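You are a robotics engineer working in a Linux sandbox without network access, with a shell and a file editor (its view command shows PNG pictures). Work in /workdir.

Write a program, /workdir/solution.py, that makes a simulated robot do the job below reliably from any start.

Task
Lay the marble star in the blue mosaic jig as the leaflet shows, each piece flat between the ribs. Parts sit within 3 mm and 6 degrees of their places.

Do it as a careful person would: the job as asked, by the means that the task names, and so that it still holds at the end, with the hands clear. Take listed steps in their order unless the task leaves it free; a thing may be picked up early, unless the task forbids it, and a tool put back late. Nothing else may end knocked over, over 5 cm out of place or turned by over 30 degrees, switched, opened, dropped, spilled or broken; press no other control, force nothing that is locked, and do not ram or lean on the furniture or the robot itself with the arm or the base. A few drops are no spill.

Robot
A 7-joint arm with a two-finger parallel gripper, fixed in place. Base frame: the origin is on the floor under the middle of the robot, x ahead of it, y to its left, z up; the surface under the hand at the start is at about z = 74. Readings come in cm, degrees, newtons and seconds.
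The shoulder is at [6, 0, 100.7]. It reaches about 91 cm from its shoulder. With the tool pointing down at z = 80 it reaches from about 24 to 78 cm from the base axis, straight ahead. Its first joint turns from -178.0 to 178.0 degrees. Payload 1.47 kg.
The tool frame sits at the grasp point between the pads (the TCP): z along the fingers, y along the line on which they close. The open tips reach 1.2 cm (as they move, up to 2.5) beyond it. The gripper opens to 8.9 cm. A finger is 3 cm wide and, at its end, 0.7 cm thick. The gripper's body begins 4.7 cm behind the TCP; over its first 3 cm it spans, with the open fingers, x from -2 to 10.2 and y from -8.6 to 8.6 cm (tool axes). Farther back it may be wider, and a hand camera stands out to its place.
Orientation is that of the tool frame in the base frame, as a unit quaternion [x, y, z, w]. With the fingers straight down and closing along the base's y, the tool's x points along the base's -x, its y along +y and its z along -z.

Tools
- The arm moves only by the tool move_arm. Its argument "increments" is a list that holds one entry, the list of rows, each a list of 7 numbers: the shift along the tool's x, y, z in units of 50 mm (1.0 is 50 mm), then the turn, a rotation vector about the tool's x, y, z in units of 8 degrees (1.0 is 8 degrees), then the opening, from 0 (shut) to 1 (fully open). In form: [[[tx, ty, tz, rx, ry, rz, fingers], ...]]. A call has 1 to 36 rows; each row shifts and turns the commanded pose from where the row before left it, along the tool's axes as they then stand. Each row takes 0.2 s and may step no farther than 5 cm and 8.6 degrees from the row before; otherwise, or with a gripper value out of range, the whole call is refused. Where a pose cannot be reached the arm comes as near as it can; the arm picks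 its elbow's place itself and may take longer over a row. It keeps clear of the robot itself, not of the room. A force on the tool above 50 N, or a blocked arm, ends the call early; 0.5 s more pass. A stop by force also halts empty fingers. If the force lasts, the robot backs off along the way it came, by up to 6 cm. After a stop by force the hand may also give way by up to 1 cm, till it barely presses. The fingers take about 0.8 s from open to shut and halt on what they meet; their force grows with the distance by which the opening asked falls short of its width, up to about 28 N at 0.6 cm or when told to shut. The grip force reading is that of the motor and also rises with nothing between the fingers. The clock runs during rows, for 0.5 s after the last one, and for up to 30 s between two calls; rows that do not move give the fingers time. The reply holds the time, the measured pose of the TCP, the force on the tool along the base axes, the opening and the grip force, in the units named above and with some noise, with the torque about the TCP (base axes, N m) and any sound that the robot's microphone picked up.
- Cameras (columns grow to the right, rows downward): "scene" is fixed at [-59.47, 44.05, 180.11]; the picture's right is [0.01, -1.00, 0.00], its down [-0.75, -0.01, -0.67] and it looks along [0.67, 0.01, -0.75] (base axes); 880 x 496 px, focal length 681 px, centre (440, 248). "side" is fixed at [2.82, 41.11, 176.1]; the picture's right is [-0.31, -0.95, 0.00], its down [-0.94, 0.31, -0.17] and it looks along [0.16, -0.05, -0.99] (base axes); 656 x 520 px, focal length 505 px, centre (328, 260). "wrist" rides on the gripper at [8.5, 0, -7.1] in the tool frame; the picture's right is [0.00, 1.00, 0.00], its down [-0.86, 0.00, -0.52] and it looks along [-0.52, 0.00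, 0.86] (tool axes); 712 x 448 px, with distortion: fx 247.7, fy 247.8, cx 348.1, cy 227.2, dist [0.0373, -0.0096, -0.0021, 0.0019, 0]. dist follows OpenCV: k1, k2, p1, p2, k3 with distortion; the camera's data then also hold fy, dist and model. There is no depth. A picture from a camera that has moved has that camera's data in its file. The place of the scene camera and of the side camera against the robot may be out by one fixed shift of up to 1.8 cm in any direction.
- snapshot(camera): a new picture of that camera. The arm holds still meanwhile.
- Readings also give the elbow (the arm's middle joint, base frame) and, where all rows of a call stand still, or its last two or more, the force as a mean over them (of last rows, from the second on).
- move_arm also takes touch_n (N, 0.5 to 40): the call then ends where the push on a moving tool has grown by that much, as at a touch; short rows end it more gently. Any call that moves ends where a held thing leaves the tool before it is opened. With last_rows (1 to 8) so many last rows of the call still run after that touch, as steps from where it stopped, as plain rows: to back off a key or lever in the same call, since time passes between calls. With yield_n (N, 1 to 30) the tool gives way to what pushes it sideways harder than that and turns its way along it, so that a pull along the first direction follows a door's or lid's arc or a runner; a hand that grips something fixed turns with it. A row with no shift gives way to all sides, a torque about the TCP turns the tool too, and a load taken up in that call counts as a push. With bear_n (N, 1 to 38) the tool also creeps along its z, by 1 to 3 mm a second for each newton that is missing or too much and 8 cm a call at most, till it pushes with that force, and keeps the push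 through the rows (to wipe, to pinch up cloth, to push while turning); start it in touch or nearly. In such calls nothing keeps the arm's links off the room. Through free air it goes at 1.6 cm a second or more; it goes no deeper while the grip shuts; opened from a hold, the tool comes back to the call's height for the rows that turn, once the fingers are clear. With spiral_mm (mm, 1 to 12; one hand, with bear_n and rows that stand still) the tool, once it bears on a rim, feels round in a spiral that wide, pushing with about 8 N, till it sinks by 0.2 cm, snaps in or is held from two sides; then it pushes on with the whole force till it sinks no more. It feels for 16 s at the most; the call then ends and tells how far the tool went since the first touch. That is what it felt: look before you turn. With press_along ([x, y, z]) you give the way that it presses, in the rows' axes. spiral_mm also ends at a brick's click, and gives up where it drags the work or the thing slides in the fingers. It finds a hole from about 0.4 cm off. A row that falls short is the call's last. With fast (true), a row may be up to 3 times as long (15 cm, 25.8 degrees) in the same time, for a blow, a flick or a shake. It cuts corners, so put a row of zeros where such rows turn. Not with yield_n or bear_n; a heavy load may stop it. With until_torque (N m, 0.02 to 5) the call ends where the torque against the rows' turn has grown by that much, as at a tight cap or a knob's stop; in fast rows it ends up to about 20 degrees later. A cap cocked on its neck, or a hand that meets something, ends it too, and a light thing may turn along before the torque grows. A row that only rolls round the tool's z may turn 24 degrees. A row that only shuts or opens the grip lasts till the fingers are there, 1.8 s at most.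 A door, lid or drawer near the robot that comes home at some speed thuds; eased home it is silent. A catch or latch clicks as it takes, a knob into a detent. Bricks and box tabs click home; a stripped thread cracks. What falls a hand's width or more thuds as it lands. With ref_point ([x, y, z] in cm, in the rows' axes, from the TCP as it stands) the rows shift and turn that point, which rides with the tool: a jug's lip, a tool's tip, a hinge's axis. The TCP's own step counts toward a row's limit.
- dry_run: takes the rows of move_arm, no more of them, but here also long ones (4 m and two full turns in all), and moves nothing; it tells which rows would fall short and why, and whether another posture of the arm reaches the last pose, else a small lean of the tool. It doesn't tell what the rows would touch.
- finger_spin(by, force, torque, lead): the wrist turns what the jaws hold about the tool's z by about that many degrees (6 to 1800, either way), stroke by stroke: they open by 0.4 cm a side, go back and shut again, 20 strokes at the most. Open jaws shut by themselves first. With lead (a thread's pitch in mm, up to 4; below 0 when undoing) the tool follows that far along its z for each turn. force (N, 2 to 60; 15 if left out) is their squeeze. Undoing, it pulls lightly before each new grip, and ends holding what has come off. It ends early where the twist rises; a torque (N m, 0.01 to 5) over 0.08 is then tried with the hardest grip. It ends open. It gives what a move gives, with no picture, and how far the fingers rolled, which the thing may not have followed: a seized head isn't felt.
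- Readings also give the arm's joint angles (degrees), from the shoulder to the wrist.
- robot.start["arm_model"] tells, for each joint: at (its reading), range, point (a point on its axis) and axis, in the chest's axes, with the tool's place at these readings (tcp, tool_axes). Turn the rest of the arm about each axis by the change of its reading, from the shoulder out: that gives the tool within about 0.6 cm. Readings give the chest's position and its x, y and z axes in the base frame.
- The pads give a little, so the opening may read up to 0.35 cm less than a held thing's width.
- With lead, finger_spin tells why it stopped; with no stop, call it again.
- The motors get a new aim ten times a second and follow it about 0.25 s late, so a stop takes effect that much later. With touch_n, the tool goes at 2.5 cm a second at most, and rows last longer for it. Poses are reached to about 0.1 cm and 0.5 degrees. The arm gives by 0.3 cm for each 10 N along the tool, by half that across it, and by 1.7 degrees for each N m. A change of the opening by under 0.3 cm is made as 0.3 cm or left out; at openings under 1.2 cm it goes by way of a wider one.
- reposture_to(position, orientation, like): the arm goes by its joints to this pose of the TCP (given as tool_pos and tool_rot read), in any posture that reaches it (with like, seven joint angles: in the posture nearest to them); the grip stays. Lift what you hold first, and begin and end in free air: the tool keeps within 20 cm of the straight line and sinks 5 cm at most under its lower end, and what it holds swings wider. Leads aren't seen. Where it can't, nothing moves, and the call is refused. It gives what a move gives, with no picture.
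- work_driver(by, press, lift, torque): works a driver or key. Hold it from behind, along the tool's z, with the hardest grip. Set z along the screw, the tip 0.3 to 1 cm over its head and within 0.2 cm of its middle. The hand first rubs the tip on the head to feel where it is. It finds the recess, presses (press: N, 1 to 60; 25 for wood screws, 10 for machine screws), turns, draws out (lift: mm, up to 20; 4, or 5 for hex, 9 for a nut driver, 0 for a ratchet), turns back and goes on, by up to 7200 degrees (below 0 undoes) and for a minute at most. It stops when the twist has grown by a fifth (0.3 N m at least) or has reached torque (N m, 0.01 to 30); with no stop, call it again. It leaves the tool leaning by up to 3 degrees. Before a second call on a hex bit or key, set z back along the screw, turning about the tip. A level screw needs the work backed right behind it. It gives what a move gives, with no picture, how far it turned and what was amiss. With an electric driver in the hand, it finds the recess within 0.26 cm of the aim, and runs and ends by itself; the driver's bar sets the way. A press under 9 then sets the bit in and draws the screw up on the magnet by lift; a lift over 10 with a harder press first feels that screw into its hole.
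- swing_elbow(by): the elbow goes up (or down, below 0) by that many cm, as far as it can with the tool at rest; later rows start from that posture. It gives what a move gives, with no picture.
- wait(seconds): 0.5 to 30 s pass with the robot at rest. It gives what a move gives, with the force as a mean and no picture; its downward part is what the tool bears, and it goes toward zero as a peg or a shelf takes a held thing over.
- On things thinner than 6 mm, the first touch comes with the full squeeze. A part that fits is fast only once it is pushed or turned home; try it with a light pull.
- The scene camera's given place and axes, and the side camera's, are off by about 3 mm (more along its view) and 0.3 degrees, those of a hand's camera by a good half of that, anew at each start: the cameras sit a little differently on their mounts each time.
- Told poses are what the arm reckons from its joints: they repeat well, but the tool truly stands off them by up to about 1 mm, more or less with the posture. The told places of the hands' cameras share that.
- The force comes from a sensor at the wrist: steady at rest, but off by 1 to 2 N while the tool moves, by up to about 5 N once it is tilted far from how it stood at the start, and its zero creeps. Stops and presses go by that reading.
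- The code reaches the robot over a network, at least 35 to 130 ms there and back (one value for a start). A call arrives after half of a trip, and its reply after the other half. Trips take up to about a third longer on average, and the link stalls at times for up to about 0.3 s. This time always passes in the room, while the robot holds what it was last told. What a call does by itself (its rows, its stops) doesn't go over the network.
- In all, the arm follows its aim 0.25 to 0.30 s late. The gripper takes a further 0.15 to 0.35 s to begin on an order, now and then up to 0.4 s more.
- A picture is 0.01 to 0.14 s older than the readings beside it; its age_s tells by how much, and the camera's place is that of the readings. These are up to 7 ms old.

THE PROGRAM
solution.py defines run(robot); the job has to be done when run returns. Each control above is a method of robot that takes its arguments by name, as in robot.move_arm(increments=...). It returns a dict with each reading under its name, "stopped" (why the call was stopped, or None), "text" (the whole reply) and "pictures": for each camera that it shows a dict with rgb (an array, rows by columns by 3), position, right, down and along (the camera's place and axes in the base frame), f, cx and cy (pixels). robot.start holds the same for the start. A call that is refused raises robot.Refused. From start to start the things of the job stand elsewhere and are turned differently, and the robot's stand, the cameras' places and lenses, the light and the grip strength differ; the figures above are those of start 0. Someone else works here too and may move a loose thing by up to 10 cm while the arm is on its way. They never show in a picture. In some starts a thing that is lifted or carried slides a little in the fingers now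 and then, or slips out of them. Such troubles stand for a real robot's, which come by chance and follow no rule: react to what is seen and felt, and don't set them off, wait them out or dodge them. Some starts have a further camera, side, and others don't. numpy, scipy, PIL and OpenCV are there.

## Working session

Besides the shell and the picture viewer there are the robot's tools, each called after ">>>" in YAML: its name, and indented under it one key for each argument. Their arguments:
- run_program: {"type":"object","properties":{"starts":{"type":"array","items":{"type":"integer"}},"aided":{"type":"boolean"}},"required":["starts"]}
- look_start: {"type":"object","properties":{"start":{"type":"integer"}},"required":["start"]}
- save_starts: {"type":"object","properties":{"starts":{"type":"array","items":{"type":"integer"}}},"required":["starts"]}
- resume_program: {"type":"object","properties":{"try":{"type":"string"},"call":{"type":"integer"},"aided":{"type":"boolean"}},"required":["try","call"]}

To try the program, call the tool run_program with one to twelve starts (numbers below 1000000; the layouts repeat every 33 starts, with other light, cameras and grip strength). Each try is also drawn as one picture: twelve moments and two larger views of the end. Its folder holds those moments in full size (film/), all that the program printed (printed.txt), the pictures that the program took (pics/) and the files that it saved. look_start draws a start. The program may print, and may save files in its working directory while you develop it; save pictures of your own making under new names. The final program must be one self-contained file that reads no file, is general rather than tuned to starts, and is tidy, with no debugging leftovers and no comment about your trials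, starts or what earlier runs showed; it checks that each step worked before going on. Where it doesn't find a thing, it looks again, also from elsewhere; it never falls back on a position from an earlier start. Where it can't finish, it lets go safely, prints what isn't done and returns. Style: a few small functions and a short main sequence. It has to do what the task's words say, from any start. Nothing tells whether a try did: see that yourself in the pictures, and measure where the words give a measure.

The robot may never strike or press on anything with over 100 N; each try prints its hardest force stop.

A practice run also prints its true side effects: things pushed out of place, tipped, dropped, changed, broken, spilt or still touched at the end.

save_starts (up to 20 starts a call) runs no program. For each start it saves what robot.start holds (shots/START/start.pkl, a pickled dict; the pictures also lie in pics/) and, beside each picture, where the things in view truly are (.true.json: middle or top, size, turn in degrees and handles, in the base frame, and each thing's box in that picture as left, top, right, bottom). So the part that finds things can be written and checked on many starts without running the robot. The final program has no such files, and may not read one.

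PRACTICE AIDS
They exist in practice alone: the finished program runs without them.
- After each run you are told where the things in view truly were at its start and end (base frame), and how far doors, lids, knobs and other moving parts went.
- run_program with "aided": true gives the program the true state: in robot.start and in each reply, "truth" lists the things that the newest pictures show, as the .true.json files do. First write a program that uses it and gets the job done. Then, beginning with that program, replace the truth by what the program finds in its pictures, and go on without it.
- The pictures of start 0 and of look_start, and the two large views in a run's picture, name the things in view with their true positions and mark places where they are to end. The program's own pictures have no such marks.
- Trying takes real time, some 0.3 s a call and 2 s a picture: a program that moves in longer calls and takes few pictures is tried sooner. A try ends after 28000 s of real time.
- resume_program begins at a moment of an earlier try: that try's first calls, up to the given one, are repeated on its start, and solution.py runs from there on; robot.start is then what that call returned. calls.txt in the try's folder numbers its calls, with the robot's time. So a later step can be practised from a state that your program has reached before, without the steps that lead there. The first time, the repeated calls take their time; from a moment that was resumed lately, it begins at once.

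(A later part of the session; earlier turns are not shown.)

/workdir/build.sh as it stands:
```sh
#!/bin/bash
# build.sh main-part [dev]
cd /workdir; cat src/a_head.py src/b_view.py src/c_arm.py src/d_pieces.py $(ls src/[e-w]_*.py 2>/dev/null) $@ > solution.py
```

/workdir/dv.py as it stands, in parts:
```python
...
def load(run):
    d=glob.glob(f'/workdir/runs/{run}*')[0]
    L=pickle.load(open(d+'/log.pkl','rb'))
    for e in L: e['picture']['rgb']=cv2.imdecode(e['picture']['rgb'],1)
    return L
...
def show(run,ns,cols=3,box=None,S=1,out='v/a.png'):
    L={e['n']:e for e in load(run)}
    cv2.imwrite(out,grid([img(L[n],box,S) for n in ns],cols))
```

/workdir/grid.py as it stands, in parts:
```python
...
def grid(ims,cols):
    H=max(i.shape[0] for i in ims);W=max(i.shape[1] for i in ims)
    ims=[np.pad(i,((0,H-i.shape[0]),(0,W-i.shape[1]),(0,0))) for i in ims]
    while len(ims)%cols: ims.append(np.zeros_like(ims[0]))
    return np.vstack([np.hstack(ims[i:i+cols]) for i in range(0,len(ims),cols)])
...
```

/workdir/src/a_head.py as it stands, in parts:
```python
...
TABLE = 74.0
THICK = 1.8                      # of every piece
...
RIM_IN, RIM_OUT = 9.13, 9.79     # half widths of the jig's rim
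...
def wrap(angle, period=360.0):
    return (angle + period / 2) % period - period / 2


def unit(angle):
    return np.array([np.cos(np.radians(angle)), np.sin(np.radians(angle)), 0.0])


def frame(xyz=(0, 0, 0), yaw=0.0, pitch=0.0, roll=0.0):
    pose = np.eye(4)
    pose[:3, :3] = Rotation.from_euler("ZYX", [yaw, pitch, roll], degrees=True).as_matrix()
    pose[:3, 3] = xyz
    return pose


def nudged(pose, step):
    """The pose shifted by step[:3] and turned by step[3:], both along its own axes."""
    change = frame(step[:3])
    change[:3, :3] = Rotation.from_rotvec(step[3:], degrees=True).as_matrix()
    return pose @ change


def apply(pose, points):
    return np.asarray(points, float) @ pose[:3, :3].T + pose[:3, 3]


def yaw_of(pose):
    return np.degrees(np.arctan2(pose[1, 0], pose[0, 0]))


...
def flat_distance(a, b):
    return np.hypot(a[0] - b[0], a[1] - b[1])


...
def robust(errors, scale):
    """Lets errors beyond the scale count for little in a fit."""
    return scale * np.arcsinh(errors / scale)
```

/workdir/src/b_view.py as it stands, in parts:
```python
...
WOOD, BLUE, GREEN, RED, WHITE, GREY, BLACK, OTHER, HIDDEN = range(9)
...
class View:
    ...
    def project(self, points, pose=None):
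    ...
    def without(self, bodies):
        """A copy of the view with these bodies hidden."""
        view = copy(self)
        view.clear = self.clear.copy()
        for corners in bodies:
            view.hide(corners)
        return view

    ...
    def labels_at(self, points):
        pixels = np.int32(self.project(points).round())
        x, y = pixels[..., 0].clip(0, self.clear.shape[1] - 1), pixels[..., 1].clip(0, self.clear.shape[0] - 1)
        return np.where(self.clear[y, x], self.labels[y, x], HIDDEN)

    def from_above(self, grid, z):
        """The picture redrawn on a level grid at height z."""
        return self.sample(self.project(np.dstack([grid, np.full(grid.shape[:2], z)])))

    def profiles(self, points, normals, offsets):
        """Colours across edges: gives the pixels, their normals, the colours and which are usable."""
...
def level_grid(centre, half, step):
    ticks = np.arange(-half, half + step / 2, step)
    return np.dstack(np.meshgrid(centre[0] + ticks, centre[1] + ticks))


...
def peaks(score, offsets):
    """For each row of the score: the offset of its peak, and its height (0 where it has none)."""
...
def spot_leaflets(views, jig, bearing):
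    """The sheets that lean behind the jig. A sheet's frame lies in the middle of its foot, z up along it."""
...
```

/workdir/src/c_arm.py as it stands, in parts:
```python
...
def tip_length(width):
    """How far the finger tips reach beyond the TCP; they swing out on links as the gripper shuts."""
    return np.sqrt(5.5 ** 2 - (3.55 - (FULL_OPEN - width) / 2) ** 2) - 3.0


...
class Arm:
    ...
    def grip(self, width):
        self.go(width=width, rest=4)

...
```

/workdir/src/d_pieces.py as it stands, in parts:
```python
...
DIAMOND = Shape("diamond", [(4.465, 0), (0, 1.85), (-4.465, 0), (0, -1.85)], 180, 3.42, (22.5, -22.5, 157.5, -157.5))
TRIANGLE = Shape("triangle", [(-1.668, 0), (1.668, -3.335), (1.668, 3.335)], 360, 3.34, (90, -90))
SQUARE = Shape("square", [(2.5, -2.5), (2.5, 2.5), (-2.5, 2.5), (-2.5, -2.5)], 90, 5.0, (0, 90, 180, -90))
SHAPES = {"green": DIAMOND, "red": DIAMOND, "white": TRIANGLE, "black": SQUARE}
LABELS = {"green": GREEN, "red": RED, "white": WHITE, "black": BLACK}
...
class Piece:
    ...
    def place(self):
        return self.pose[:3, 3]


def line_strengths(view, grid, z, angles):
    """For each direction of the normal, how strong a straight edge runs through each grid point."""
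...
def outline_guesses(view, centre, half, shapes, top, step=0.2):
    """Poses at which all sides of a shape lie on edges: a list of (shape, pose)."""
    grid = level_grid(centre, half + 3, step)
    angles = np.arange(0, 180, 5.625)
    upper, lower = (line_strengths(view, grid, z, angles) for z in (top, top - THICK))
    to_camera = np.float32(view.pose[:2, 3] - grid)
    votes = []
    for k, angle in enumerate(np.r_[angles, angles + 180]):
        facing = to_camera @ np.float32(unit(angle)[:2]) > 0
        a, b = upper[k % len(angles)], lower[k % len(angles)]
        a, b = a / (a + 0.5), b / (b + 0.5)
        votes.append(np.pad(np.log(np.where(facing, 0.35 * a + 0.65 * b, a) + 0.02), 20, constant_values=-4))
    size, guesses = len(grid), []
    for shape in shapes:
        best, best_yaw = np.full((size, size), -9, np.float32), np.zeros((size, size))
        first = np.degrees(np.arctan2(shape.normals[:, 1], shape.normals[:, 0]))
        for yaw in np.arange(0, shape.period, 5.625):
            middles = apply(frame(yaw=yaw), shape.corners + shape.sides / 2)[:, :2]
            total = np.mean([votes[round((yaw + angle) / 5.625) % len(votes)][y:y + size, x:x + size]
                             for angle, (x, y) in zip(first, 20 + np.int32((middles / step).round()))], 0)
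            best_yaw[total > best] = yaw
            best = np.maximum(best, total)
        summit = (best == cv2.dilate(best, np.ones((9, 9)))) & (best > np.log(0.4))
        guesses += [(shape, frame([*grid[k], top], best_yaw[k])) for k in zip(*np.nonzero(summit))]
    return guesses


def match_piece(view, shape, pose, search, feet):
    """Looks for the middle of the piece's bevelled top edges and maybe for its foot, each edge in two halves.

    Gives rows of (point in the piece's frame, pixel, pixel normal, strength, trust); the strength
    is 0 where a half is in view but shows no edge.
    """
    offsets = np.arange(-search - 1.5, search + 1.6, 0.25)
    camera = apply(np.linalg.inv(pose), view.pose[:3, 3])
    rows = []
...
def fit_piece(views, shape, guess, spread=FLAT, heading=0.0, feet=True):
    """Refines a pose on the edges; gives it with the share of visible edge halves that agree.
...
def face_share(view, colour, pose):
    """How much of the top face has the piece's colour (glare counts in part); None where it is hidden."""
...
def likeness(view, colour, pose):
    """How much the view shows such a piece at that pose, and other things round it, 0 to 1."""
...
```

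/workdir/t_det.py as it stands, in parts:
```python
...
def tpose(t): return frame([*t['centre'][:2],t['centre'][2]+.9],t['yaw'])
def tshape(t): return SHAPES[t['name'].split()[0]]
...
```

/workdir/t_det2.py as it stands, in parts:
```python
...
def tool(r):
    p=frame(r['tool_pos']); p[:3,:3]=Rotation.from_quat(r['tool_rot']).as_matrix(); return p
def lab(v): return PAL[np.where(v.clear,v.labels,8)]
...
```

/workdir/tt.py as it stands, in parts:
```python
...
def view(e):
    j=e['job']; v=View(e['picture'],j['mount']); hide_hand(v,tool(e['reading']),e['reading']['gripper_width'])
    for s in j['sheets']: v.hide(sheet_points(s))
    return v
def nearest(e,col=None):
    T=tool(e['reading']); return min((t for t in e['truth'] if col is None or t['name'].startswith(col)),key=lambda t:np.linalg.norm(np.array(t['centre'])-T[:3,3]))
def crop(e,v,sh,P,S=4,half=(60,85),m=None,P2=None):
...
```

View /workdir/v/a.png

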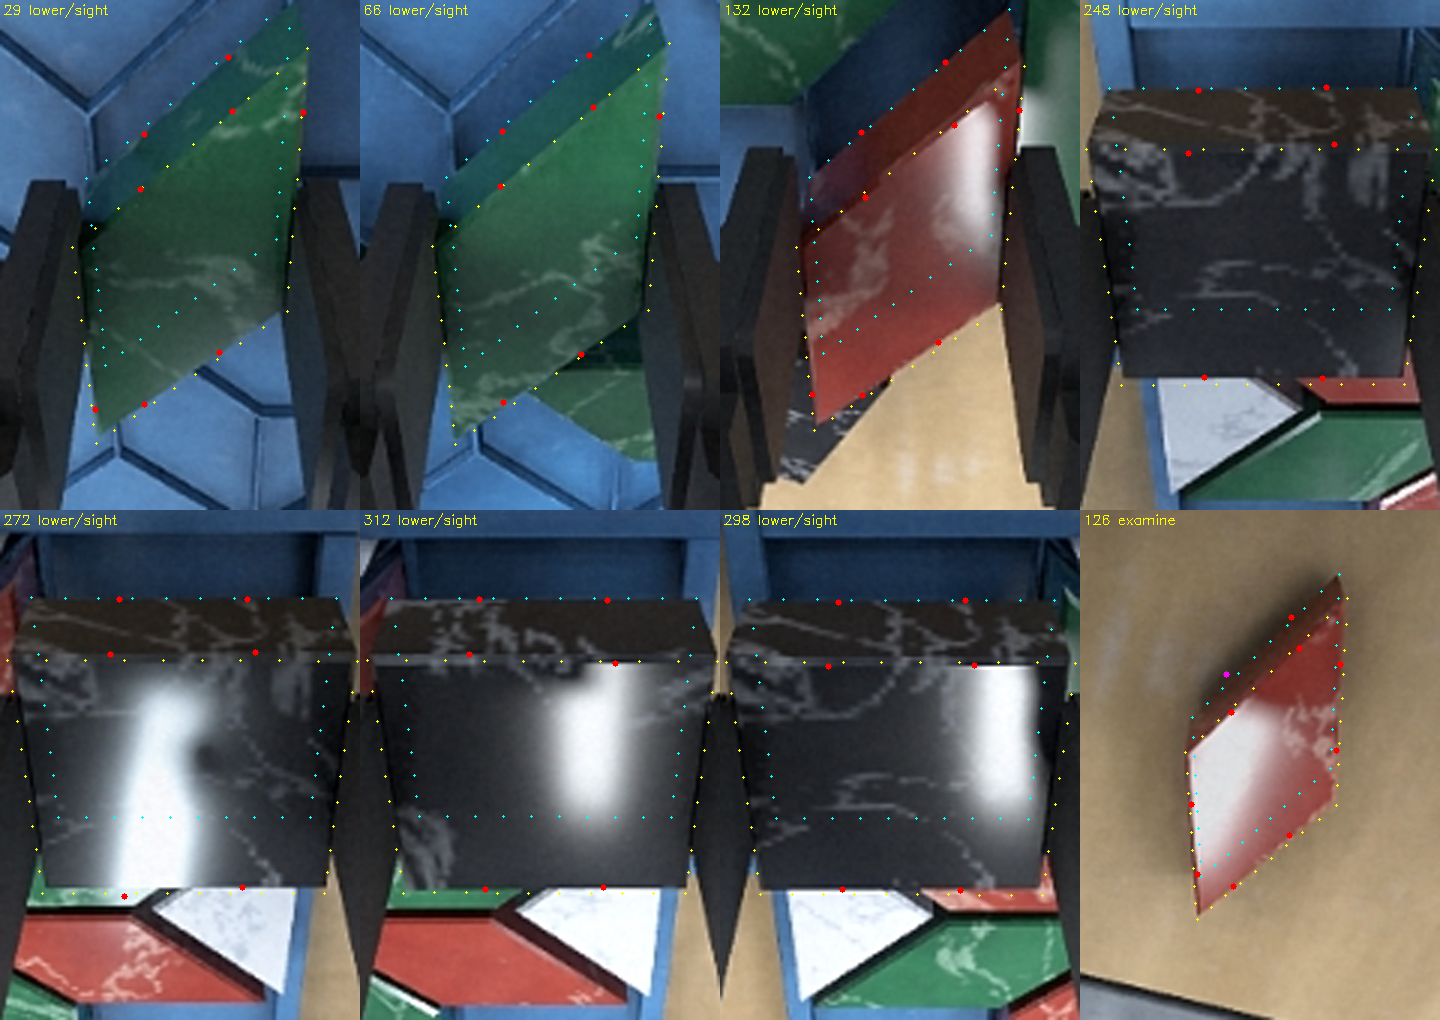

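```bash
cd /workdir; cat > t_s.py <<'EOF'
from tt import *
import re
run=sys.argv[1]; d=glob.glob(f'runs/{run}*')[0]; L=load(run)
G=[(int(m[1]),float(m[2])) for m in re.finditer(r'\[(\d+)\] DEV grip.*depth (\S+)',open(d+'/out.txt').read())]
for e in L:
    if 'sight' in e['tag']:
        t=nearest(e); P=np.linalg.inv(tool(e['reading']))@tpose(t); dep=[g for n,g in G if n<e['n']][-1]
        print(e['n'],t['name'][:3],P[:3,3],'slid',round(P[2,3]-(tip_length(tshape(t).width)-dep),2),'tilt',t['tilt'],end=' | ')
EOF
python t_s.py 007; echo; grep -n "left" runs/007_start0/moves.txt | cut -c1-260; sed -n '/^14[2-5] /p' runs/007_start0/moves.txt | cut -c1-150; tail -32 runs/007_start0/out.txt | cut -c1-220
```

```text
29 gre [-0.13  0.03  1.78] slid 0.38 tilt 0 | 44 gre [-0.1   0.11  1.43] slid 0.01 tilt 0 | 66 gre [ 0.01 -0.    1.71] slid 0.23 tilt 0 | 70 gre [-0.   -0.05  1.68] slid 0.2 tilt 0 | 74 gre [0.01 0.02 1.68] slid 0.2 tilt 0 | 90 gre [-0.1   0.02  1.4 ] slid -0.01 tilt 0 | 104 gre [-0.12 -0.01  1.42] slid 0.03 tilt 0 | 118 red [-0.01 -0.01  1.82] slid -0.02 tilt 0 | 132 red [-0.79  0.02  1.83] slid -0.01 tilt 0 | 155 red [-0.02  0.06  1.9 ] slid 0.0 tilt 0 | 169 red [-0.04  0.06  1.87] slid 0.06 tilt 0 | 183 whi [ 0.08 -0.03  1.96] slid 0.04 tilt 0 | 198 whi [0.14 0.04 1.89] slid -0.01 tilt 1 | 212 whi [-0.05 -0.01  1.86] slid 0.0 tilt 0 | 234 whi [0.11 0.04 1.91] slid 0.02 tilt 0 | 248 bla [-0.    0.03  1.77] slid 0.01 tilt 0 | 252 bla [-0.01  0.04  1.74] slid -0.02 tilt 0 | 256 bla [ 0.05 -0.05  1.73] slid -0.03 tilt 0 | 272 bla [-0.09  0.02  1.74] slid 0.07 tilt 0 | 285 bla [0.01 0.02 1.72] slid 0.06 tilt 0 | 298 bla [-0.03  0.06  1.7 ] slid 0.02 tilt 0 | 312 bla [0.   0.01 1.69] slid 0.03 tilt 0 | 316 bla [0.01 0.   1.64] slid -0.02 tilt 1 | 320 bla [0.06 0.03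 1.71] slid 0.05 tilt 0 | 333 bla [0.02 0.03 1.72] slid 0.05 tilt 0 | 346 bla [-0.02  0.03  1.77] slid 0.03 tilt 0 | 359 bla [-0.03  0.09  1.65] slid -0.02 tilt 0 | 372 bla [0.02 0.05 1.67] slid -0.04 tilt 0 | 385 bla [ 0.04 -0.    1.72] slid 0.05 tilt 0 | 407 bla [-0.1   0.03  1.88] slid 0.26 tilt 1 | 420 bla [-0.08  0.07  1.61] slid -0.02 tilt 0 | 464 bla [-0.11  0.03  1.63] slid -0.01 tilt 0 | 477 bla [-0.05  0.03  1.66] slid -0.03 tilt 0 | 490 bla [-0.09 -0.    1.7 ] slid 0.02 tilt 0 | 494 bla [-0.12 -0.    1.65] slid -0.03 tilt 0 | 498 bla [-0.11  0.04  1.65] slid -0.03 tilt 2 | 
116:145 carry/travel 268.3 [32.16, 35.03, 80.87] w2.64 g0.0 F[0.0, 0.1, 0.1] [ 76  10 -23 135   6  36  33] stopped in row 6: the held thing left the tool; the commanded pose is now the measured one 
328:397 carry/travel 708.0 [32.5, 36.67, 80.79] w3.96 g0.1 F[-0.1, 0.7, 0.0] [ 47  12   7 132  -2  37  11] stopped in row 5: the held thing left the tool; the commanded pose is now the measured one 
142 take/sink 263.3 [28.06, 24.14, 77.6] w4.84 g0.1 F[0.5, 0.1, -0.2] [ 72  -3 -25 158  -3  24  24]  
143 take/grip 265.3 [28.16, 24.15, 77.6] w3.4 g27.3 F[0.3, 0.3, 0.0] [ 72  -3 -25 158  -3  24  24]  
144 carry 266.7 [28.14, 24.12, 80.89] w3.4 g27.8 F[0.3, 0.1, -0.8] [ 73 -11 -27 157  -9  32  28]  
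145 carry/travel 268.3 [32.16, 35.03, 80.87] w2.64 g0.0 F[0.0, 0.1, 0.1] [ 76  10 -23 135   6  36  33] stopped in row 6: the held thing left the tool;
[414] DEV examine black [26.51 32.47 75.8 ] (array([26.57, 32.44, 75.8 ]), 49.8, 0.46)
[417] DEV grip 5.0 27.1 [0.2, 0.4, 0.3] depth 0.63
[420] DEV sight [0.82 0.07 0.02] tilt 5.7 agree 0.88 jig [-0.08 -0.05] -0.26 0.07
[425] DEV stray [26.56 32.51 79.99]
[427] DEV examine black [26.56 32.51 75.8 ] None
[429] DEV examine black [-0.27 55.1  75.8 ] None
[431] DEV examine black [54.94 19.67 75.8 ] (array([55.05, 19.24, 75.8 ]), 42.3, 0.5)
[434] DEV grip 4.2 0.5 [-0.6, 0.5, 0.4] depth 0.6
[435] DEV take failed
[438] DEV examine black [55.05 19.24 75.8 ] None
[440] DEV examine black [51.81 17.84 75.8 ] None
[442] DEV examine black [-5.54 44.44 75.8 ] (array([-0.22, 55.01, 75.8 ]), 64.3, 0.79)
[444] DEV examine black [-0.22 55.01 75.8 ] None
[456] DEV survey [('b', -0.0, 55.0, 0.67), ('b', 27.0, 32.0, 0.46)]
[458] DEV examine black [26.64 32.41 75.8 ] (array([26.58, 32.38, 75.8 ]), 50.8, 0.46)
[461] DEV grip 5.0 27.0 [-0.3, 0.4, 0.4] depth 0.62
[464] DEV sight [ 0.87  0.09 -0.03] tilt 6.6 agree 0.93 jig [-0.06 -0.06] -0.3 0.06
[469] DEV stray [26.51 32.45 79.94]
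[471] DEV examine black [26.51 32.45 75.8 ] (array([26.6 , 32.43, 75.8 ]), 50.6, 0.45)
[474] DEV grip 5.0 27.3 [0.0, 0.1, 0.5] depth 0.57
[477] DEV sight [ 0.89  0.09 -0.07] tilt 5.8 agree 0.92 jig [-0.07 -0.06] -0.26 0.06
[482] DEV stray [26.59 32.44 80.01]
[484] DEV examine black [26.59 32.44 75.8 ] (array([26.64, 32.43, 75.8 ]), 50.9, 0.46)
[487] DEV grip 5.0 27.2 [-0.6, 0.4, 0.2] depth 0.58
[490] DEV sight [ 0.89  0.09 -0.05] tilt 3.7 agree 0.88 jig [-0.07 -0.06] -0.34 0.06
[492] DEV lower [0.04 0.01 1.64] stopped in row 2: the force on the tool changed by as much as was asked; the commanded pose now lies on the row's line, as far along as the tool got
[494] DEV sight [0.85 0.09 0.03] tilt 3.6 agree 0.9 jig [-0.05 -0.04] -0.12 0.05
[496] DEV lower [-0.07 -0.04  1.67] stopped in row 2: the force on the tool changed by as much as was asked; the commanded pose now lies on the row's line, as far along as the tool got
[498] DEV sight [ 0.86  0.07 -0.02] tilt 5.6 agree 0.82 jig [-0.04 -0.04] -0.16 0.07
[503] DEV stray [26.65 32.44 80.01]
[503] DEV gave up black
[507] real s 670 cpu 71
```

```bash
cd /workdir; cat > t_e.py <<'EOF'
from tt import *
E={e['n']:e for e in load(sys.argv[1])}; ims=[]; ims2=[]
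for n in map(int,sys.argv[2:]):
    e=E[n]; v=view(e); t=nearest(e); P=tpose(t); col=t['name'].split()[0]; sh=SHAPES[col]
    p,a=fit_piece([v],sh,P); G=outline_guesses(v,P[:2,3],5,[sh],75.8)
    print(n,col,'agree',round(a,2),'like',likeness(v,col,p),'face',face_share(v,col,p),'guess',[(g[:2,3]-P[:2,3]).round(1) for _,g in G]); print(match_piece(v,sh,p,2.5,True)[:,7])
    ims.append(img(e,(230,100,470,340),1.5)); ims2.append(cv2.resize(lab(v)[100:340,230:470],None,fx=1.5,fy=1.5,interpolation=0))
cv2.imwrite('v/a.png',grid(ims+ims2,len(ims)))
EOF
python t_e.py 007 126 427 429 431
```

```text
126 red agree 0.86 like 0.7841666666666667 face 0.7841666666666667 guess [array([ 1. , -0.6]), array([5. , 0.8]), array([-3.2,  2.2]), array([-2.,  3.])]
[0.26 0.24 0.08 0.24 0.16 0.1  1.01 0.   0.9  0.93]
427 black agree 0.81 like 0.5484374999999999 face 0.8775 guess [array([ 2. , -0.8]), array([0., 0.]), array([2. , 2.2]), array([0. , 3.2]), array([5.2, 3.6]), array([1.4, 3.8]), array([5.8, 5.2]), array([0.8, 5.4]), array([1.8, 5.8])]
[0.58 0.57 0.78 0.04 0.58 0.   0.64 0.61 0.68 0.94]
429 black agree 0.94 like 0.4725599999999999 face 0.895 guess [array([-1.4, -5. ]), array([-0.2,  0. ]), array([0.8, 1.6])]
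[0.57 0.75 0.6  0.9  0.7  0.8  0.21 0.61 0.35 0.7 ]
431 white agree 0.81 like None face None guess [array([-3.2, -7.4]), array([-5.6, -6. ]), array([ 0.2, -5.4]), array([-2.8, -4.8]), array([-1.2, -4.2]), array([ 2., -3.]), array([-0.8, -2.4]), array([-5.6, -1.2]), array([-3.6, -0.8]), array([-7.6,  0. ])]
[1.87 1.89 0.39 0.36 0.37]
```

View /workdir/v/a.png

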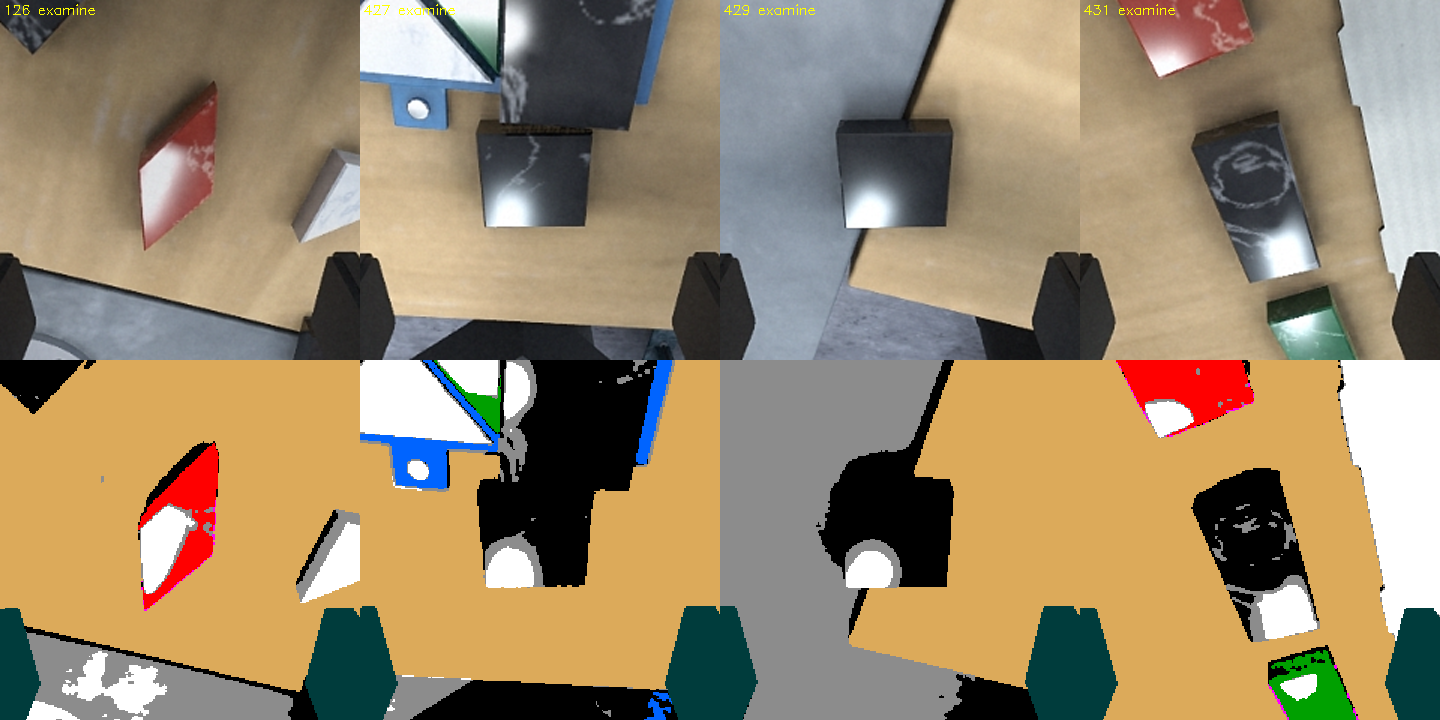

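```bash
cd /workdir; python - <<'EOF'
s=open('/workdir/src/d_pieces.py').read()
i=s.index("def match_piece"); 
s=s[:i]+'''def edge_peak(view, points, normal, search, side=0.0):
    """The strongest edge along a straight run of points: (its pixel, its normal, its strength, usable points).

    The pixel belongs to the middle of the usable points. A side other than 0 limits the search there.
    """
    offsets = np.arange(-search - 1.5, search + 1.6, 0.25)
    _, across, colours, clear = view.profiles(points, np.tile(normal, (len(points), 1)), offsets)
    if clear.sum() < 4:
        return None
    slope = gaussian_filter1d(np.log(colours[clear].clip(0) + 20), 2, axis=1, order=1) * 4
    score = np.linalg.norm(np.median(slope, 0), axis=1) * np.exp(-0.5 * (offsets / (1.2 * search)) ** 2)
    (shift,), (strength,) = peaks((score * (offsets * side < side ** 2 + 1e-9))[None, 5:-5], offsets[5:-5])
    across = across[clear].mean(0)
    return view.project(points[clear].mean(0)) + shift * across, across, strength, clear


def match_piece(view, shape, pose, search, feet):
    """Looks for the middle of the piece's bevelled top edges and maybe for its foot, each edge in two halves.

    Gives rows of (point in the piece's frame, pixel, pixel normal, strength, trust, number of the half).
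    """
    camera, rows = apply(np.linalg.inv(pose), view.pose[:3, 3]), []
    for half in range(2 * len(shape.sides)):
        corner, side, normal = shape.corners[half // 2], shape.sides[half // 2], shape.normals[half // 2]
        edge = corner + (np.linspace(0.08, 0.5, 9) + 0.42 * (half % 2))[:, None] * side
        upper, lower = edge - 0.05 * normal - [0, 0, 0.06], edge - 0.025 * normal - [0, 0, THICK]
        a, b, c = view.project(apply(pose, [upper[0], upper[-1], lower[0]]))
        flank = abs(np.linalg.det([b - a, c - a])) / (np.linalg.norm(b - a) + 1e-9)
        if (camera - corner) @ normal < 0:
            lines = [(upper, 0, 1)]
        elif flank < 3.5:
            lines = [(lower if feet else upper, 0, 1)]
        else:
            lines = [(upper, 0.6 * flank, 0.5), (lower, -0.6 * flank, 1)][:1 + feet]
        for points, limit, trust in lines:
            peak = edge_peak(view, apply(pose, points), pose[:3, :3] @ normal, search, limit)
            if peak:
                pixel, across, strength, used = peak
                rows.append([*points[used].mean(0), *pixel, *across, strength, trust * strength / (strength + 0.05), half])
    return np.array(rows).reshape(-1, 10)


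# How far a piece may be off a guess: x, y, z and the turns about them.
FLAT = np.array([1.0, 1.0, 0.001, 0.01, 0.01, 10.0])
ANYHOW = np.array([1.0, 1.0, 1.0, 15.0, 15.0, 10.0])
HELD = np.array([0.5, 0.06, 0.02, 0.1, 0.2, 0.4])
SLID = np.array([0.1, 0.06, 0.4, 0.2, 2.0, 0.4])


def fit_piece(views, shape, guess, spread=FLAT, heading=0.0, feet=True, start=np.zeros(6)):
    """Refines a pose on the edges; gives it and, for each side, how well it shows there (nan: hidden).

    The spread and the start count from the guess along the piece's axes, turned by the heading.
    """
    def moved(x):
        return nudged(guess @ axes, x) @ axes.T

    def errors(x):
        pose = moved(x)
        return np.concatenate([np.sum((view.project(apply(pose, m[:, :3])) - m[:, 3:5]) * m[:, 5:7], 1)
                               for view, m in zip(views, matches)])

    x, axes = np.array(start, float), frame(yaw=heading)
    for search in (5, 3, 3):
        matches = [match_piece(view, shape, moved(x), search, feet) for view in views]
        strength, trust, half = np.vstack(matches)[:, 7:].T
        if len(trust) < 4:
            return guess, np.zeros(len(shape.sides))
        x = least_squares(lambda x: np.r_[robust(errors(x), 0.15 * search) * trust, 0.4 * x / spread], x,
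                          x_scale=spread, max_nfev=15).x
    shown = np.exp(-0.5 * (errors(x) * np.maximum(trust, 0.5)) ** 2) * np.tanh(strength / 0.1)
    sides = [shown[half // 2 == k] for k in range(len(shape.sides))]
    return moved(x), np.array([(side.mean() + np.sort(side)[len(side) // 2:].mean()) / 2 if len(side) else np.nan
                               for side in sides])


def agreement(sides, hidden=0.4):
    """One figure for all sides, 0 to 1; it is low as soon as one side doesn't show."""
    return np.prod(0.02 + np.nan_to_num(sides, nan=hidden)) ** 0.5


def face_share(view, colour, pose):
    """How much of the top face has the piece's colour (glare counts in part); None where it is hidden."""
    face = view.labels_at(apply(pose, SHAPES[colour].face))
    if np.mean(face == HIDDEN) > 0.3:
        return None
    shares = np.bincount(face, minlength=HIDDEN + 1) / np.sum(face != HIDDEN)
    own = shares[LABELS[colour]]
    return own + min(0.9, 0.5 + 2 * own) * (shares[GREY] + shares[WHITE] * (colour != "white"))


def likeness(view, colour, pose):
    """How much the view shows such a piece at that pose, and other things round it, 0 to 1."""
    shape, inside = SHAPES[colour], face_share(view, colour, pose)
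    if inside is None:
        return None
    camera = apply(np.linalg.inv(pose), view.pose[:3, 3])
    facing = np.sum((camera - shape.corners) * shape.normals, 1) > 0
    border = shape.border.reshape(5, -1, 3)
    rim = view.labels_at(apply(pose, border - (0.1 + np.linalg.norm(camera) / 150) * shape.normals))
    ring = view.labels_at(apply(pose, border + 0.5 * shape.normals - np.outer(facing, [0, 0, THICK])))
    bare = ((rim == WOOD) | (rim == BLUE)).mean(0)
    ground = np.sum((ring == WOOD) | (ring == BLUE)) / max(1, np.sum(ring != HIDDEN))
    return inside * (1 - 0.7 * bare.max()) * (1 - 0.4 * np.mean(ring == LABELS[colour])) * min(1, 0.4 + 1.2 * ground)


def rate(views, colour, pose, measure=likeness):
    scores = [s for s in (measure(view, colour, pose) for view in views) if s is not None]
    return np.mean(scores) if scores else 0.0


def spot_pieces(views, colours, centre, half, tops=(TABLE + THICK,), spread=FLAT):
    """All pieces of these colours that the views show round the centre, the likeliest first."""
    shapes = list(dict.fromkeys(SHAPES[c] for c in colours))
    guesses = [Piece(colour, pose, rate(views, colour, pose))
               for view in views for top in tops for shape, pose in outline_guesses(view, centre, half, shapes, top)
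               for colour in colours if SHAPES[colour] is shape]
    found = []
    for guess in sorted((g for g in guesses if g.score > 0.25), key=lambda g: -g.score):
        if not any(flat_distance(guess.place, p.place) < 2.5 and p.score > 0.7 for p in found):
            pose, sides = fit_piece(views, guess.shape, guess.pose, spread)
            found.append(Piece(guess.colour, pose, agreement(sides) * rate(views, guess.colour, pose)))
    best = []
    for piece in sorted(found, key=lambda p: -p.score):
        if piece.score > 0.2 and all(flat_distance(piece.place, p.place) > 3 for p in best):
            best.append(piece)
    return best
'''
s=s.replace("cv2.dilate(best, np.ones((9, 9)))) & (best > np.log(0.4))","cv2.dilate(best, np.ones((5, 5)))) & (best > np.log(0.35))")
s=s.replace("np.where(facing, 0.35 * a + 0.65 * b, a)","np.where(facing, 0.35 * (a + b) + 0.3 * np.maximum(a, b), a)")
open('/workdir/src/d_pieces.py','w').write(s)
EOF
./build.sh; cat > t_x.py <<'EOF'
# detection on examine pictures / surveys
from tt import *
import itertools
mode=sys.argv[1]; TP=[];FP=[];MISS=[];ERR=[]; t0=time.time(); cnt=0
def onjig(e,p): return np.abs(apply(np.linalg.inv(e['job']['jig']),p)[:2]).max()<RIM_OUT+2
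def judge(run,e,F,T,c,rad):
    for t in T:
        if flat_distance(t['centre'],c)<rad and not onjig(e,t['centre']) and t['centre'][2]<75:
            f=[p for p in F if t['name'].startswith(p.colour) and flat_distance(p.place,t['centre'])<.5 and abs(wrap(yaw_of(p.pose)-t['yaw'],p.shape.period))<8]
            TP.append((round(f[0].score,2) if f else 0,run,e['n'],t['name'][:3]))
            if f: ERR.append([*(tool(e['reading'])[:3,:3].T@(f[0].place-tpose(t)[:3,3]))[:2],wrap(yaw_of(f[0].pose)-t['yaw'],f[0].shape.period)])
    for p in F:
        if not onjig(e,p.place) and not any(t['name'].startswith(p.colour) and flat_distance(p.place,t['centre'])<.5 for t in T): FP.append((round(p.score,2),run,e['n'],p.colour[:3],tuple(p.place[:2].round().astype(int).tolist())))
for run in sys.argv[2:]:
    L=load(run)
    if mode=='x':
        for e in L:
            if 'examine' in e['tag']:
                c=tool(e['reading'])[:3,3]; F=spot_pieces([view(e)],list(SHAPES),c,11); judge(run,e,F,e['truth'],c,4); cnt+=1
    else:
        for k,g in itertools.groupby(L,lambda e:e['tag']):
            g=list(g)
            if 'survey' in k:
                V=[view(e) for e in g]; J=g[0]['job']['jig']; S=g[0]['job']['sheets'] or spot_leaflets(V,J,np.degrees(np.arctan2(J[1,3],J[0,3]-6))); V=[v.without(map(sheet_points,S)) for v in V]
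                T={tuple(t['centre']):t for e in g for t in e['truth']}.values()
                judge(run,g[0],spot_pieces(V,list(SHAPES),J[:2,3],46),T,J[:2,3],60); cnt+=1
P=lambda L:' '.join(f"{a[0]:.2f}:{'/'.join(map(str,a[1:]))}" for a in L)
print(len(TP),'true',np.percentile([a[0] for a in TP],[5,25,50]),P(sorted(TP)[:10])); print(len(FP),'false',P(sorted(FP)[::-1][:10])); print('err',np.mean(ERR,0),np.std(ERR,0),np.abs(ERR).max(0),'s each',(time.time()-t0)/cnt)
EOF
python t_x.py x 007; python t_x.py s 007
```

```text
36 true [0.69 0.83 0.91] 0.00:007/429/bla 0.65:007/220/whi 0.71:007/427/bla 0.72:007/471/bla 0.75:007/126/red 0.75:007/484/bla 0.77:007/414/bla 0.77:007/444/bla 0.82:007/458/bla 0.84:007/38/gre
19 false 0.56:007/431/whi/(52, 16) 0.49:007/440/gre/(47, 11) 0.49:007/438/gre/(46, 11) 0.49:007/60/whi/(40, 23) 0.48:007/431/gre/(45, 10) 0.36:007/206/whi/(43, 8) 0.29:007/438/whi/(52, 17) 0.29:007/206/gre/(46, 11) 0.29:007/206/bla/(28, 11) 0.28:007/126/whi/(11, 68)
err [0.02 0.01 0.19] [0.04 0.04 0.51] [0.11 0.09 1.61] s each 1.1996967847957167
18 true [0.73 0.8  0.83] 0.72:007/446/bla 0.73:007/14/gre 0.77:007/14/bla 0.79:007/14/bla 0.79:007/14/whi 0.81:007/14/red 0.82:007/14/gre 0.83:007/14/red 0.83:007/14/whi 0.84:007/446/bla
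18 false 0.53:007/14/gre/(46, 11) 0.38:007/14/bla/(52, 18) 0.36:007/446/red/(0, 88) 0.34:007/14/red/(61, 26) 0.33:007/14/bla/(54, 20) 0.32:007/446/red/(-6, 83) 0.31:007/446/red/(4, 93) 0.27:007/14/whi/(51, 3) 0.27:007/14/gre/(44, 9) 0.25:007/446/bla/(0, 92)
err [ 0.08 -0.06  0.1 ] [0.07 0.06 0.4 ] [0.17 0.16 0.8 ] s each 120.2521276473999
```

```bash
cd /workdir; cat > t_p.py <<'EOF'
from tt import *
L=load('007'); E={e['n']:e for e in L}
g=[e for e in L if 'survey' in e['tag']][:3]; V=[view(e) for e in g]; J=g[0]['job']['jig']; S=spot_leaflets(V,J,60); V=[v.without(map(sheet_points,S)) for v in V]
T={tuple(t['centre']):t for e in g for t in e['truth']}.values()
for v in V:
    t0=time.time(); G=outline_guesses(v,J[:2,3],46,[DIAMOND,TRIANGLE,SQUARE],75.8); t1=time.time()
    R=[(rate(V,c,p),any(t['name'].startswith(c) and flat_distance(t['centre'],p[:,3])<.45 for t in T)) for sh,p in G for c in SHAPES if SHAPES[c] is sh]
    print(len(G),t1-t0,time.time()-t1,np.sort([a for a,b in R if b]),np.histogram([a for a,b in R if not b],[.25,.4,.5,.6,.7,1])[0])
t0=time.time(); fit_piece(V,*G[0]); print(time.time()-t0)
e=E[429]; v=view(e); t=nearest(e); print(t); P=tpose(t); p,s=fit_piece([v],SQUARE,P); print(p[:3,3],s,likeness(v,'black',p)); print([(q.place,q.score) for q in spot_pieces([v],['black'],P[:2,3],11)])
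EOF
python t_p.py
```

```text
1471 2.300881862640381 0.9321198463439941 [0.83 0.86 0.89 0.89 0.9  0.91 0.93 0.93 0.94 0.95 0.97 0.99 1.   1.  ] [132  32  18  10   5]
1193 2.2292439937591553 0.7789251804351807 [0.81 0.86 0.86 0.89 0.9  0.91 0.92 0.93 0.93 0.98 1.   1.  ] [134  29  10   7   2]
969 2.1606900691986084 0.7084870338439941 [0.77 0.84 0.84 0.88 0.9  0.91 0.91 0.93 0.93 0.97 1.   1.  ] [39 10  9  7  0]
0.07803583145141602
{'name': 'black marble square', 'centre': [-0.2, 55.0, 74.9], 'size': [5.0, 5.0, 1.8], 'yaw': 154.0, 'tilt': 0, 'foot_top_z': [74.0, 75.8]}
[-0.15 55.01 75.8 ] [0.96 0.99 0.96 0.95] 0.8536
[]
```

```bash
cd /workdir; cat > t_p2.py <<'EOF'
from tt import *
L=load('007'); E={e['n']:e for e in L}
e=E[429]; v=view(e); t=nearest(e); P=tpose(t)
for half in (5,11):
  for sh,p in outline_guesses(v,P[:2,3],half,[SQUARE],75.8):
    if flat_distance(p[:,3],P[:,3])<2: q,s=fit_piece([v],sh,p); print(half,p[:2,3],yaw_of(p),likeness(v,'black',p),q[:2,3],yaw_of(q),s)
EOF
python t_p2.py; sed -n '/^def line_strengths/,/^def edge_peak/p' src/d_pieces.py
```

```text
5 [-0.4 55. ] 50.62500000000001 0.5127091199999999 [-0.28 54.79] 55.92290992706356 [0.41 0.35 0.57 0.61]
5 [ 1.2 55. ] 16.875 0.3352800000000001 [ 1.46 55.08] 17.18611327337101 [0.14 0.72 0.69 0.22]
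5 [ 0.6 56.6] 56.25 0.5232518399999999 [ 0.63 56.67] 59.68434900475261 [0.34 0.89 0.44 0.76]
11 [-0.4 55. ] 50.62500000000001 0.5127091199999999 [-0.28 54.79] 55.92292795927912 [0.41 0.35 0.57 0.61]
11 [ 1.2 55. ] 16.875 0.3352800000000001 [ 1.46 55.08] 17.186107666541307 [0.14 0.72 0.69 0.22]
11 [ 0.6 56.6] 56.25 0.5232518399999999 [ 0.63 56.67] 59.684350637096514 [0.34 0.89 0.44 0.76]
def line_strengths(view, grid, z, angles):
    """For each direction of the normal, how strong a straight edge runs through each grid point."""
    step = grid[0, 1, 0] - grid[0, 0, 0]
    rgb, clear = view.from_above(grid, z)
    clear = cv2.erode(np.float32(clear), np.ones((3, 3)))[..., None]
    tone = cv2.GaussianBlur(np.log(rgb.clip(0) + 20), (0, 0), 0.9)
    dy, dx = (clear * d / step for d in np.gradient(tone, axis=(0, 1)))
    local = level_grid((0, 0), step * np.ceil(2.0 / step), step)
    maps = []
    for angle in angles:
        nx, ny, _ = np.float32(unit(angle))
        kernel = np.maximum(0, 1 - np.abs(local @ [nx, ny]) / step) * (np.abs(local @ [ny, -nx]) < 1.9)
        slope = cv2.filter2D(np.float32(dx * nx + dy * ny), -1, np.float32(kernel / kernel.sum()))
        maps.append(np.sqrt(np.einsum("ijk,ijk->ij", slope, slope)))
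    return maps


def outline_guesses(view, centre, half, shapes, top, step=0.2):
    """Poses at which all sides of a shape lie on edges: a list of (shape, pose)."""
    grid = level_grid(centre, half + 3, step)
    angles = np.arange(0, 180, 5.625)
    upper, lower = (line_strengths(view, grid, z, angles) for z in (top, top - THICK))
    to_camera = np.float32(view.pose[:2, 3] - grid)
    votes = []
    for k, angle in enumerate(np.r_[angles, angles + 180]):
        facing = to_camera @ np.float32(unit(angle)[:2]) > 0
        a, b = upper[k % len(angles)], lower[k % len(angles)]
        a, b = a / (a + 0.5), b / (b + 0.5)
        votes.append(np.pad(np.log(np.where(facing, 0.35 * (a + b) + 0.3 * np.maximum(a, b), a) + 0.02), 20, constant_values=-4))
    size, guesses = len(grid), []
    for shape in shapes:
        best, best_yaw = np.full((size, size), -9, np.float32), np.zeros((size, size))
        first = np.degrees(np.arctan2(shape.normals[:, 1], shape.normals[:, 0]))
        for yaw in np.arange(0, shape.period, 5.625):
            middles = apply(frame(yaw=yaw), shape.corners + shape.sides / 2)[:, :2]
            total = np.mean([votes[round((yaw + angle) / 5.625) % len(votes)][y:y + size, x:x + size]
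                             for angle, (x, y) in zip(first, 20 + np.int32((middles / step).round()))], 0)
            best_yaw[total > best] = yaw
            best = np.maximum(best, total)
        summit = (best == cv2.dilate(best, np.ones((5, 5)))) & (best > np.log(0.35))
        guesses += [(shape, frame([*grid[k], top], best_yaw[k])) for k in zip(*np.nonzero(summit))]
    return guesses


def edge_peak(view, points, normal, search, side=0.0):
```

```bash
cd /workdir; python - <<'EOF'
s=open('/workdir/src/d_pieces.py').read()
i=s.index("def line_strengths"); j=s.index("def edge_peak")
s=s[:i]+'''def line_strengths(view, grid, z, angles):
    """For each direction of the normal, how clearly a straight edge runs through each grid point, 0 to 1."""
    step = grid[0, 1, 0] - grid[0, 0, 0]
    rgb, clear = view.from_above(grid, z)
    clear = cv2.erode(np.float32(clear), np.ones((3, 3)))[..., None]
    tone = cv2.GaussianBlur(np.log(rgb.clip(0) + 20), (0, 0), 0.8)
    dy, dx = (clear * d / np.float32(step) for d in np.gradient(tone, axis=(0, 1)))
    xx, xy, yy = (cv2.GaussianBlur(np.sum(a * b, 2), (0, 0), 0.5) for a, b in ((dx, dx), (dx, dy), (dy, dy)))
    local = level_grid((0, 0), step * np.ceil(2.0 / step), step)
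    maps = []
    for angle in angles:
        nx, ny, _ = np.float32(unit(angle))
        across = nx * nx * xx + 2 * nx * ny * xy + ny * ny * yy
        slope = np.sqrt(np.maximum(0, across - 7 * (xx + yy - across)))
        kernel = np.maximum(0, 1 - np.abs(local @ [nx, ny]) / step) * (np.abs(local @ [ny, -nx]) < 1.9)
        maps.append(cv2.filter2D(slope / (slope + 0.4), -1, np.float32(kernel / kernel.sum())))
    return maps


def outline_guesses(view, centre, half, shapes, top, step=0.2):
    """Poses at which all sides of a shape lie on edges: a list of (shape, pose, how clearly)."""
    grid = level_grid(centre, half + 3, step)
    angles = np.arange(0, 180, 5.625)
    upper, lower = (line_strengths(view, grid, z, angles) for z in (top, top - THICK))
    to_camera = np.float32(view.pose[:2, 3] - grid)
    votes = []
    for k, angle in enumerate(np.r_[angles, angles + 180]):
        facing = to_camera @ np.float32(unit(angle)[:2]) > 0
        a, b = upper[k % len(angles)], lower[k % len(angles)]
        vote = np.where(facing, 0.35 * (a + b) + 0.3 * np.maximum(a, b), a)
        votes.append(np.pad(np.log(vote + 0.03), 20, constant_values=-4))
    size, guesses = len(grid), []
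    for shape in shapes:
        best, best_yaw = np.full((size, size), -9, np.float32), np.zeros((size, size))
        first = np.degrees(np.arctan2(shape.normals[:, 1], shape.normals[:, 0]))
        for yaw in np.arange(0, shape.period, 5.625):
            middles = apply(frame(yaw=yaw), shape.corners + shape.sides / 2)[:, :2]
            total = np.mean([votes[round((yaw + angle) / 5.625) % len(votes)][y:y + size, x:x + size]
                             for angle, (x, y) in zip(first, 20 + np.int32((middles / step).round()))], 0)
            best_yaw[total > best] = yaw
            best = np.maximum(best, total)
        summit = (best == cv2.dilate(best, np.ones((5, 5)))) & (best > np.log(0.3))
        guesses += [(shape, frame([*grid[k], top], best_yaw[k]), np.exp(best[k])) for k in zip(*np.nonzero(summit))]
    return guesses


'''+s[j:]
s=s.replace('''    guesses = [Piece(colour, pose, rate(views, colour, pose))
               for view in views for top in tops for shape, pose in outline_guesses(view, centre, half, shapes, top)
''','''    guesses = [Piece(colour, pose, vote * rate(views, colour, pose))
               for view in views for top in tops for shape, pose, vote in outline_guesses(view, centre, half, shapes, top)
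''')
s=s.replace("if g.score > 0.25), key","if g.score > 0.17), key")
open('/workdir/src/d_pieces.py','w').write(s)
EOF
./build.sh; cat > t_p.py <<'EOF'
from tt import *
L=load('007'); E={e['n']:e for e in L}
g=[e for e in L if 'survey' in e['tag']][:3]; V=[view(e) for e in g]; J=g[0]['job']['jig']; S=spot_leaflets(V,J,60); V=[v.without(map(sheet_points,S)) for v in V]
T={tuple(t['centre']):t for e in g for t in e['truth']}.values()
for v in V:
    t0=time.time(); G=outline_guesses(v,J[:2,3],46,[DIAMOND,TRIANGLE,SQUARE],75.8); t1=time.time()
    R=[(w*rate(V,c,p),any(t['name'].startswith(c) and flat_distance(t['centre'],p[:,3])<.45 for t in T)) for sh,p,w in G for c in SHAPES if SHAPES[c] is sh]
    print(len(G),t1-t0,time.time()-t1,np.sort([a for a,b in R if b]),np.histogram([a for a,b in R if not b],[.1,.17,.25,.3,.4,.5,1])[0])
EOF
python t_p.py;python t_x.py x 007; python t_x.py s 007
```

```text
168 0.9085984230041504 0.1001129150390625 [0.4  0.52 0.55 0.59 0.61 0.62 0.62 0.66 0.66 0.66 0.71 0.71 0.74 0.77] [3 5 1 3 0 0]
126 0.8629393577575684 0.07830667495727539 [0.38 0.5  0.52 0.54 0.58 0.61 0.61 0.65 0.68 0.72 0.74 0.74 0.8 ] [6 3 0 0 0 0]
124 0.8622241020202637 0.08082461357116699 [0.36 0.45 0.5  0.58 0.61 0.63 0.63 0.64 0.68 0.71 0.76 0.77] [4 2 0 1 0 0]
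36 true [0.69 0.82 0.91] 0.00:007/140/red 0.65:007/220/whi 0.71:007/427/bla 0.71:007/471/bla 0.73:007/126/red 0.74:007/444/bla 0.75:007/484/bla 0.77:007/414/bla 0.82:007/38/gre 0.82:007/458/bla
8 false 0.49:007/60/whi/(40, 23) 0.41:007/440/gre/(46, 10) 0.35:007/206/whi/(44, 9) 0.34:007/84/red/(29, 26) 0.30:007/23/red/(29, 26) 0.29:007/192/bla/(0, 55) 0.27:007/431/whi/(47, 13) 0.24:007/266/bla/(0, 55)
err [0.03 0.01 0.18] [0.05 0.04 0.46] [0.12 0.09 1.21] s each 0.25177385086237
18 true [0.73 0.79 0.83] 0.72:007/446/bla 0.73:007/14/gre 0.77:007/14/bla 0.78:007/14/whi 0.79:007/14/bla 0.79:007/14/whi 0.81:007/14/red 0.82:007/14/gre 0.83:007/14/red 0.83:007/14/whi
4 false 0.42:007/14/gre/(46, 11) 0.38:007/14/bla/(52, 18) 0.33:007/14/bla/(54, 20) 0.28:007/446/red/(-8, 84)
err [ 0.08 -0.06  0.09] [0.07 0.06 0.42] [0.17 0.16 0.86] s each 10.108611822128296
```

```bash
cd /workdir; cat > t_p2.py <<'EOF'
from tt import *
L=load(sys.argv[1]); E={e['n']:e for e in L}; ims=[]
for n in map(int,sys.argv[2:]):
  e=E[n]; v=view(e); t=nearest(e); P=tpose(t); col=t['name'].split()[0]; sh=SHAPES[col]
  q,s=fit_piece([v],sh,P); print(n,'true',P[:2,3],t['yaw'],t['centre'][2],t['tilt'],s,likeness(v,col,q),face_share(v,col,q))
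  for _,p,w in outline_guesses(v,P[:2,3],11,[sh],75.8):
    if flat_distance(p[:,3],P[:,3])<2: q,s=fit_piece([v],sh,p); print('   ',round(w,2),p[:2,3],yaw_of(p),likeness(v,col,p),q[:2,3],round(yaw_of(q),1),s)
  ims.append(crop(e,v,sh,P,3,half=(60,60),m=match_piece(v,sh,P,3,True)))
cv2.imwrite('v/a.png',grid(ims,min(4,len(ims))))
EOF
python t_p2.py 007 140 220 23 84
```

```text
140 true [28.2 24.1] 49.0 74.9 0 [0.81 0.98 0.99 0.81] 0.9833333333333334 0.9833333333333334
    0.41 [28.2 24.3] 50.62500000000001 0.7091999999999999 [28.21 24.13] 49.2 [0.85 0.99 1.   0.74]
220 true [64.1 44.9] 80.0 74.9 0 [0.99 0.41 0.98] 1.0 1.0
    0.8 [64.1 44.9] 78.75 1.0 [64.14 44.92] 80.8 [0.98 0.42 0.98]
23 true [26.  32.5] -156.0 74.9 0 [0.99 1.   0.94 1.  ] 0.9683333333333333 0.9683333333333333
    0.61 [26.2 32.5] 22.5 0.97 [26.05 32.51] 23.7 [0.94 1.   0.99 1.  ]
84 true [26.  32.5] 24.0 74.9 0 [0.95 1.   0.99 0.99] 0.9666666666666666 0.9666666666666666
    0.6 [26.2 32.5] 22.5 0.9666666666666666 [26.11 32.48] 24.4 [0.95 1.   0.99 0.99]
```

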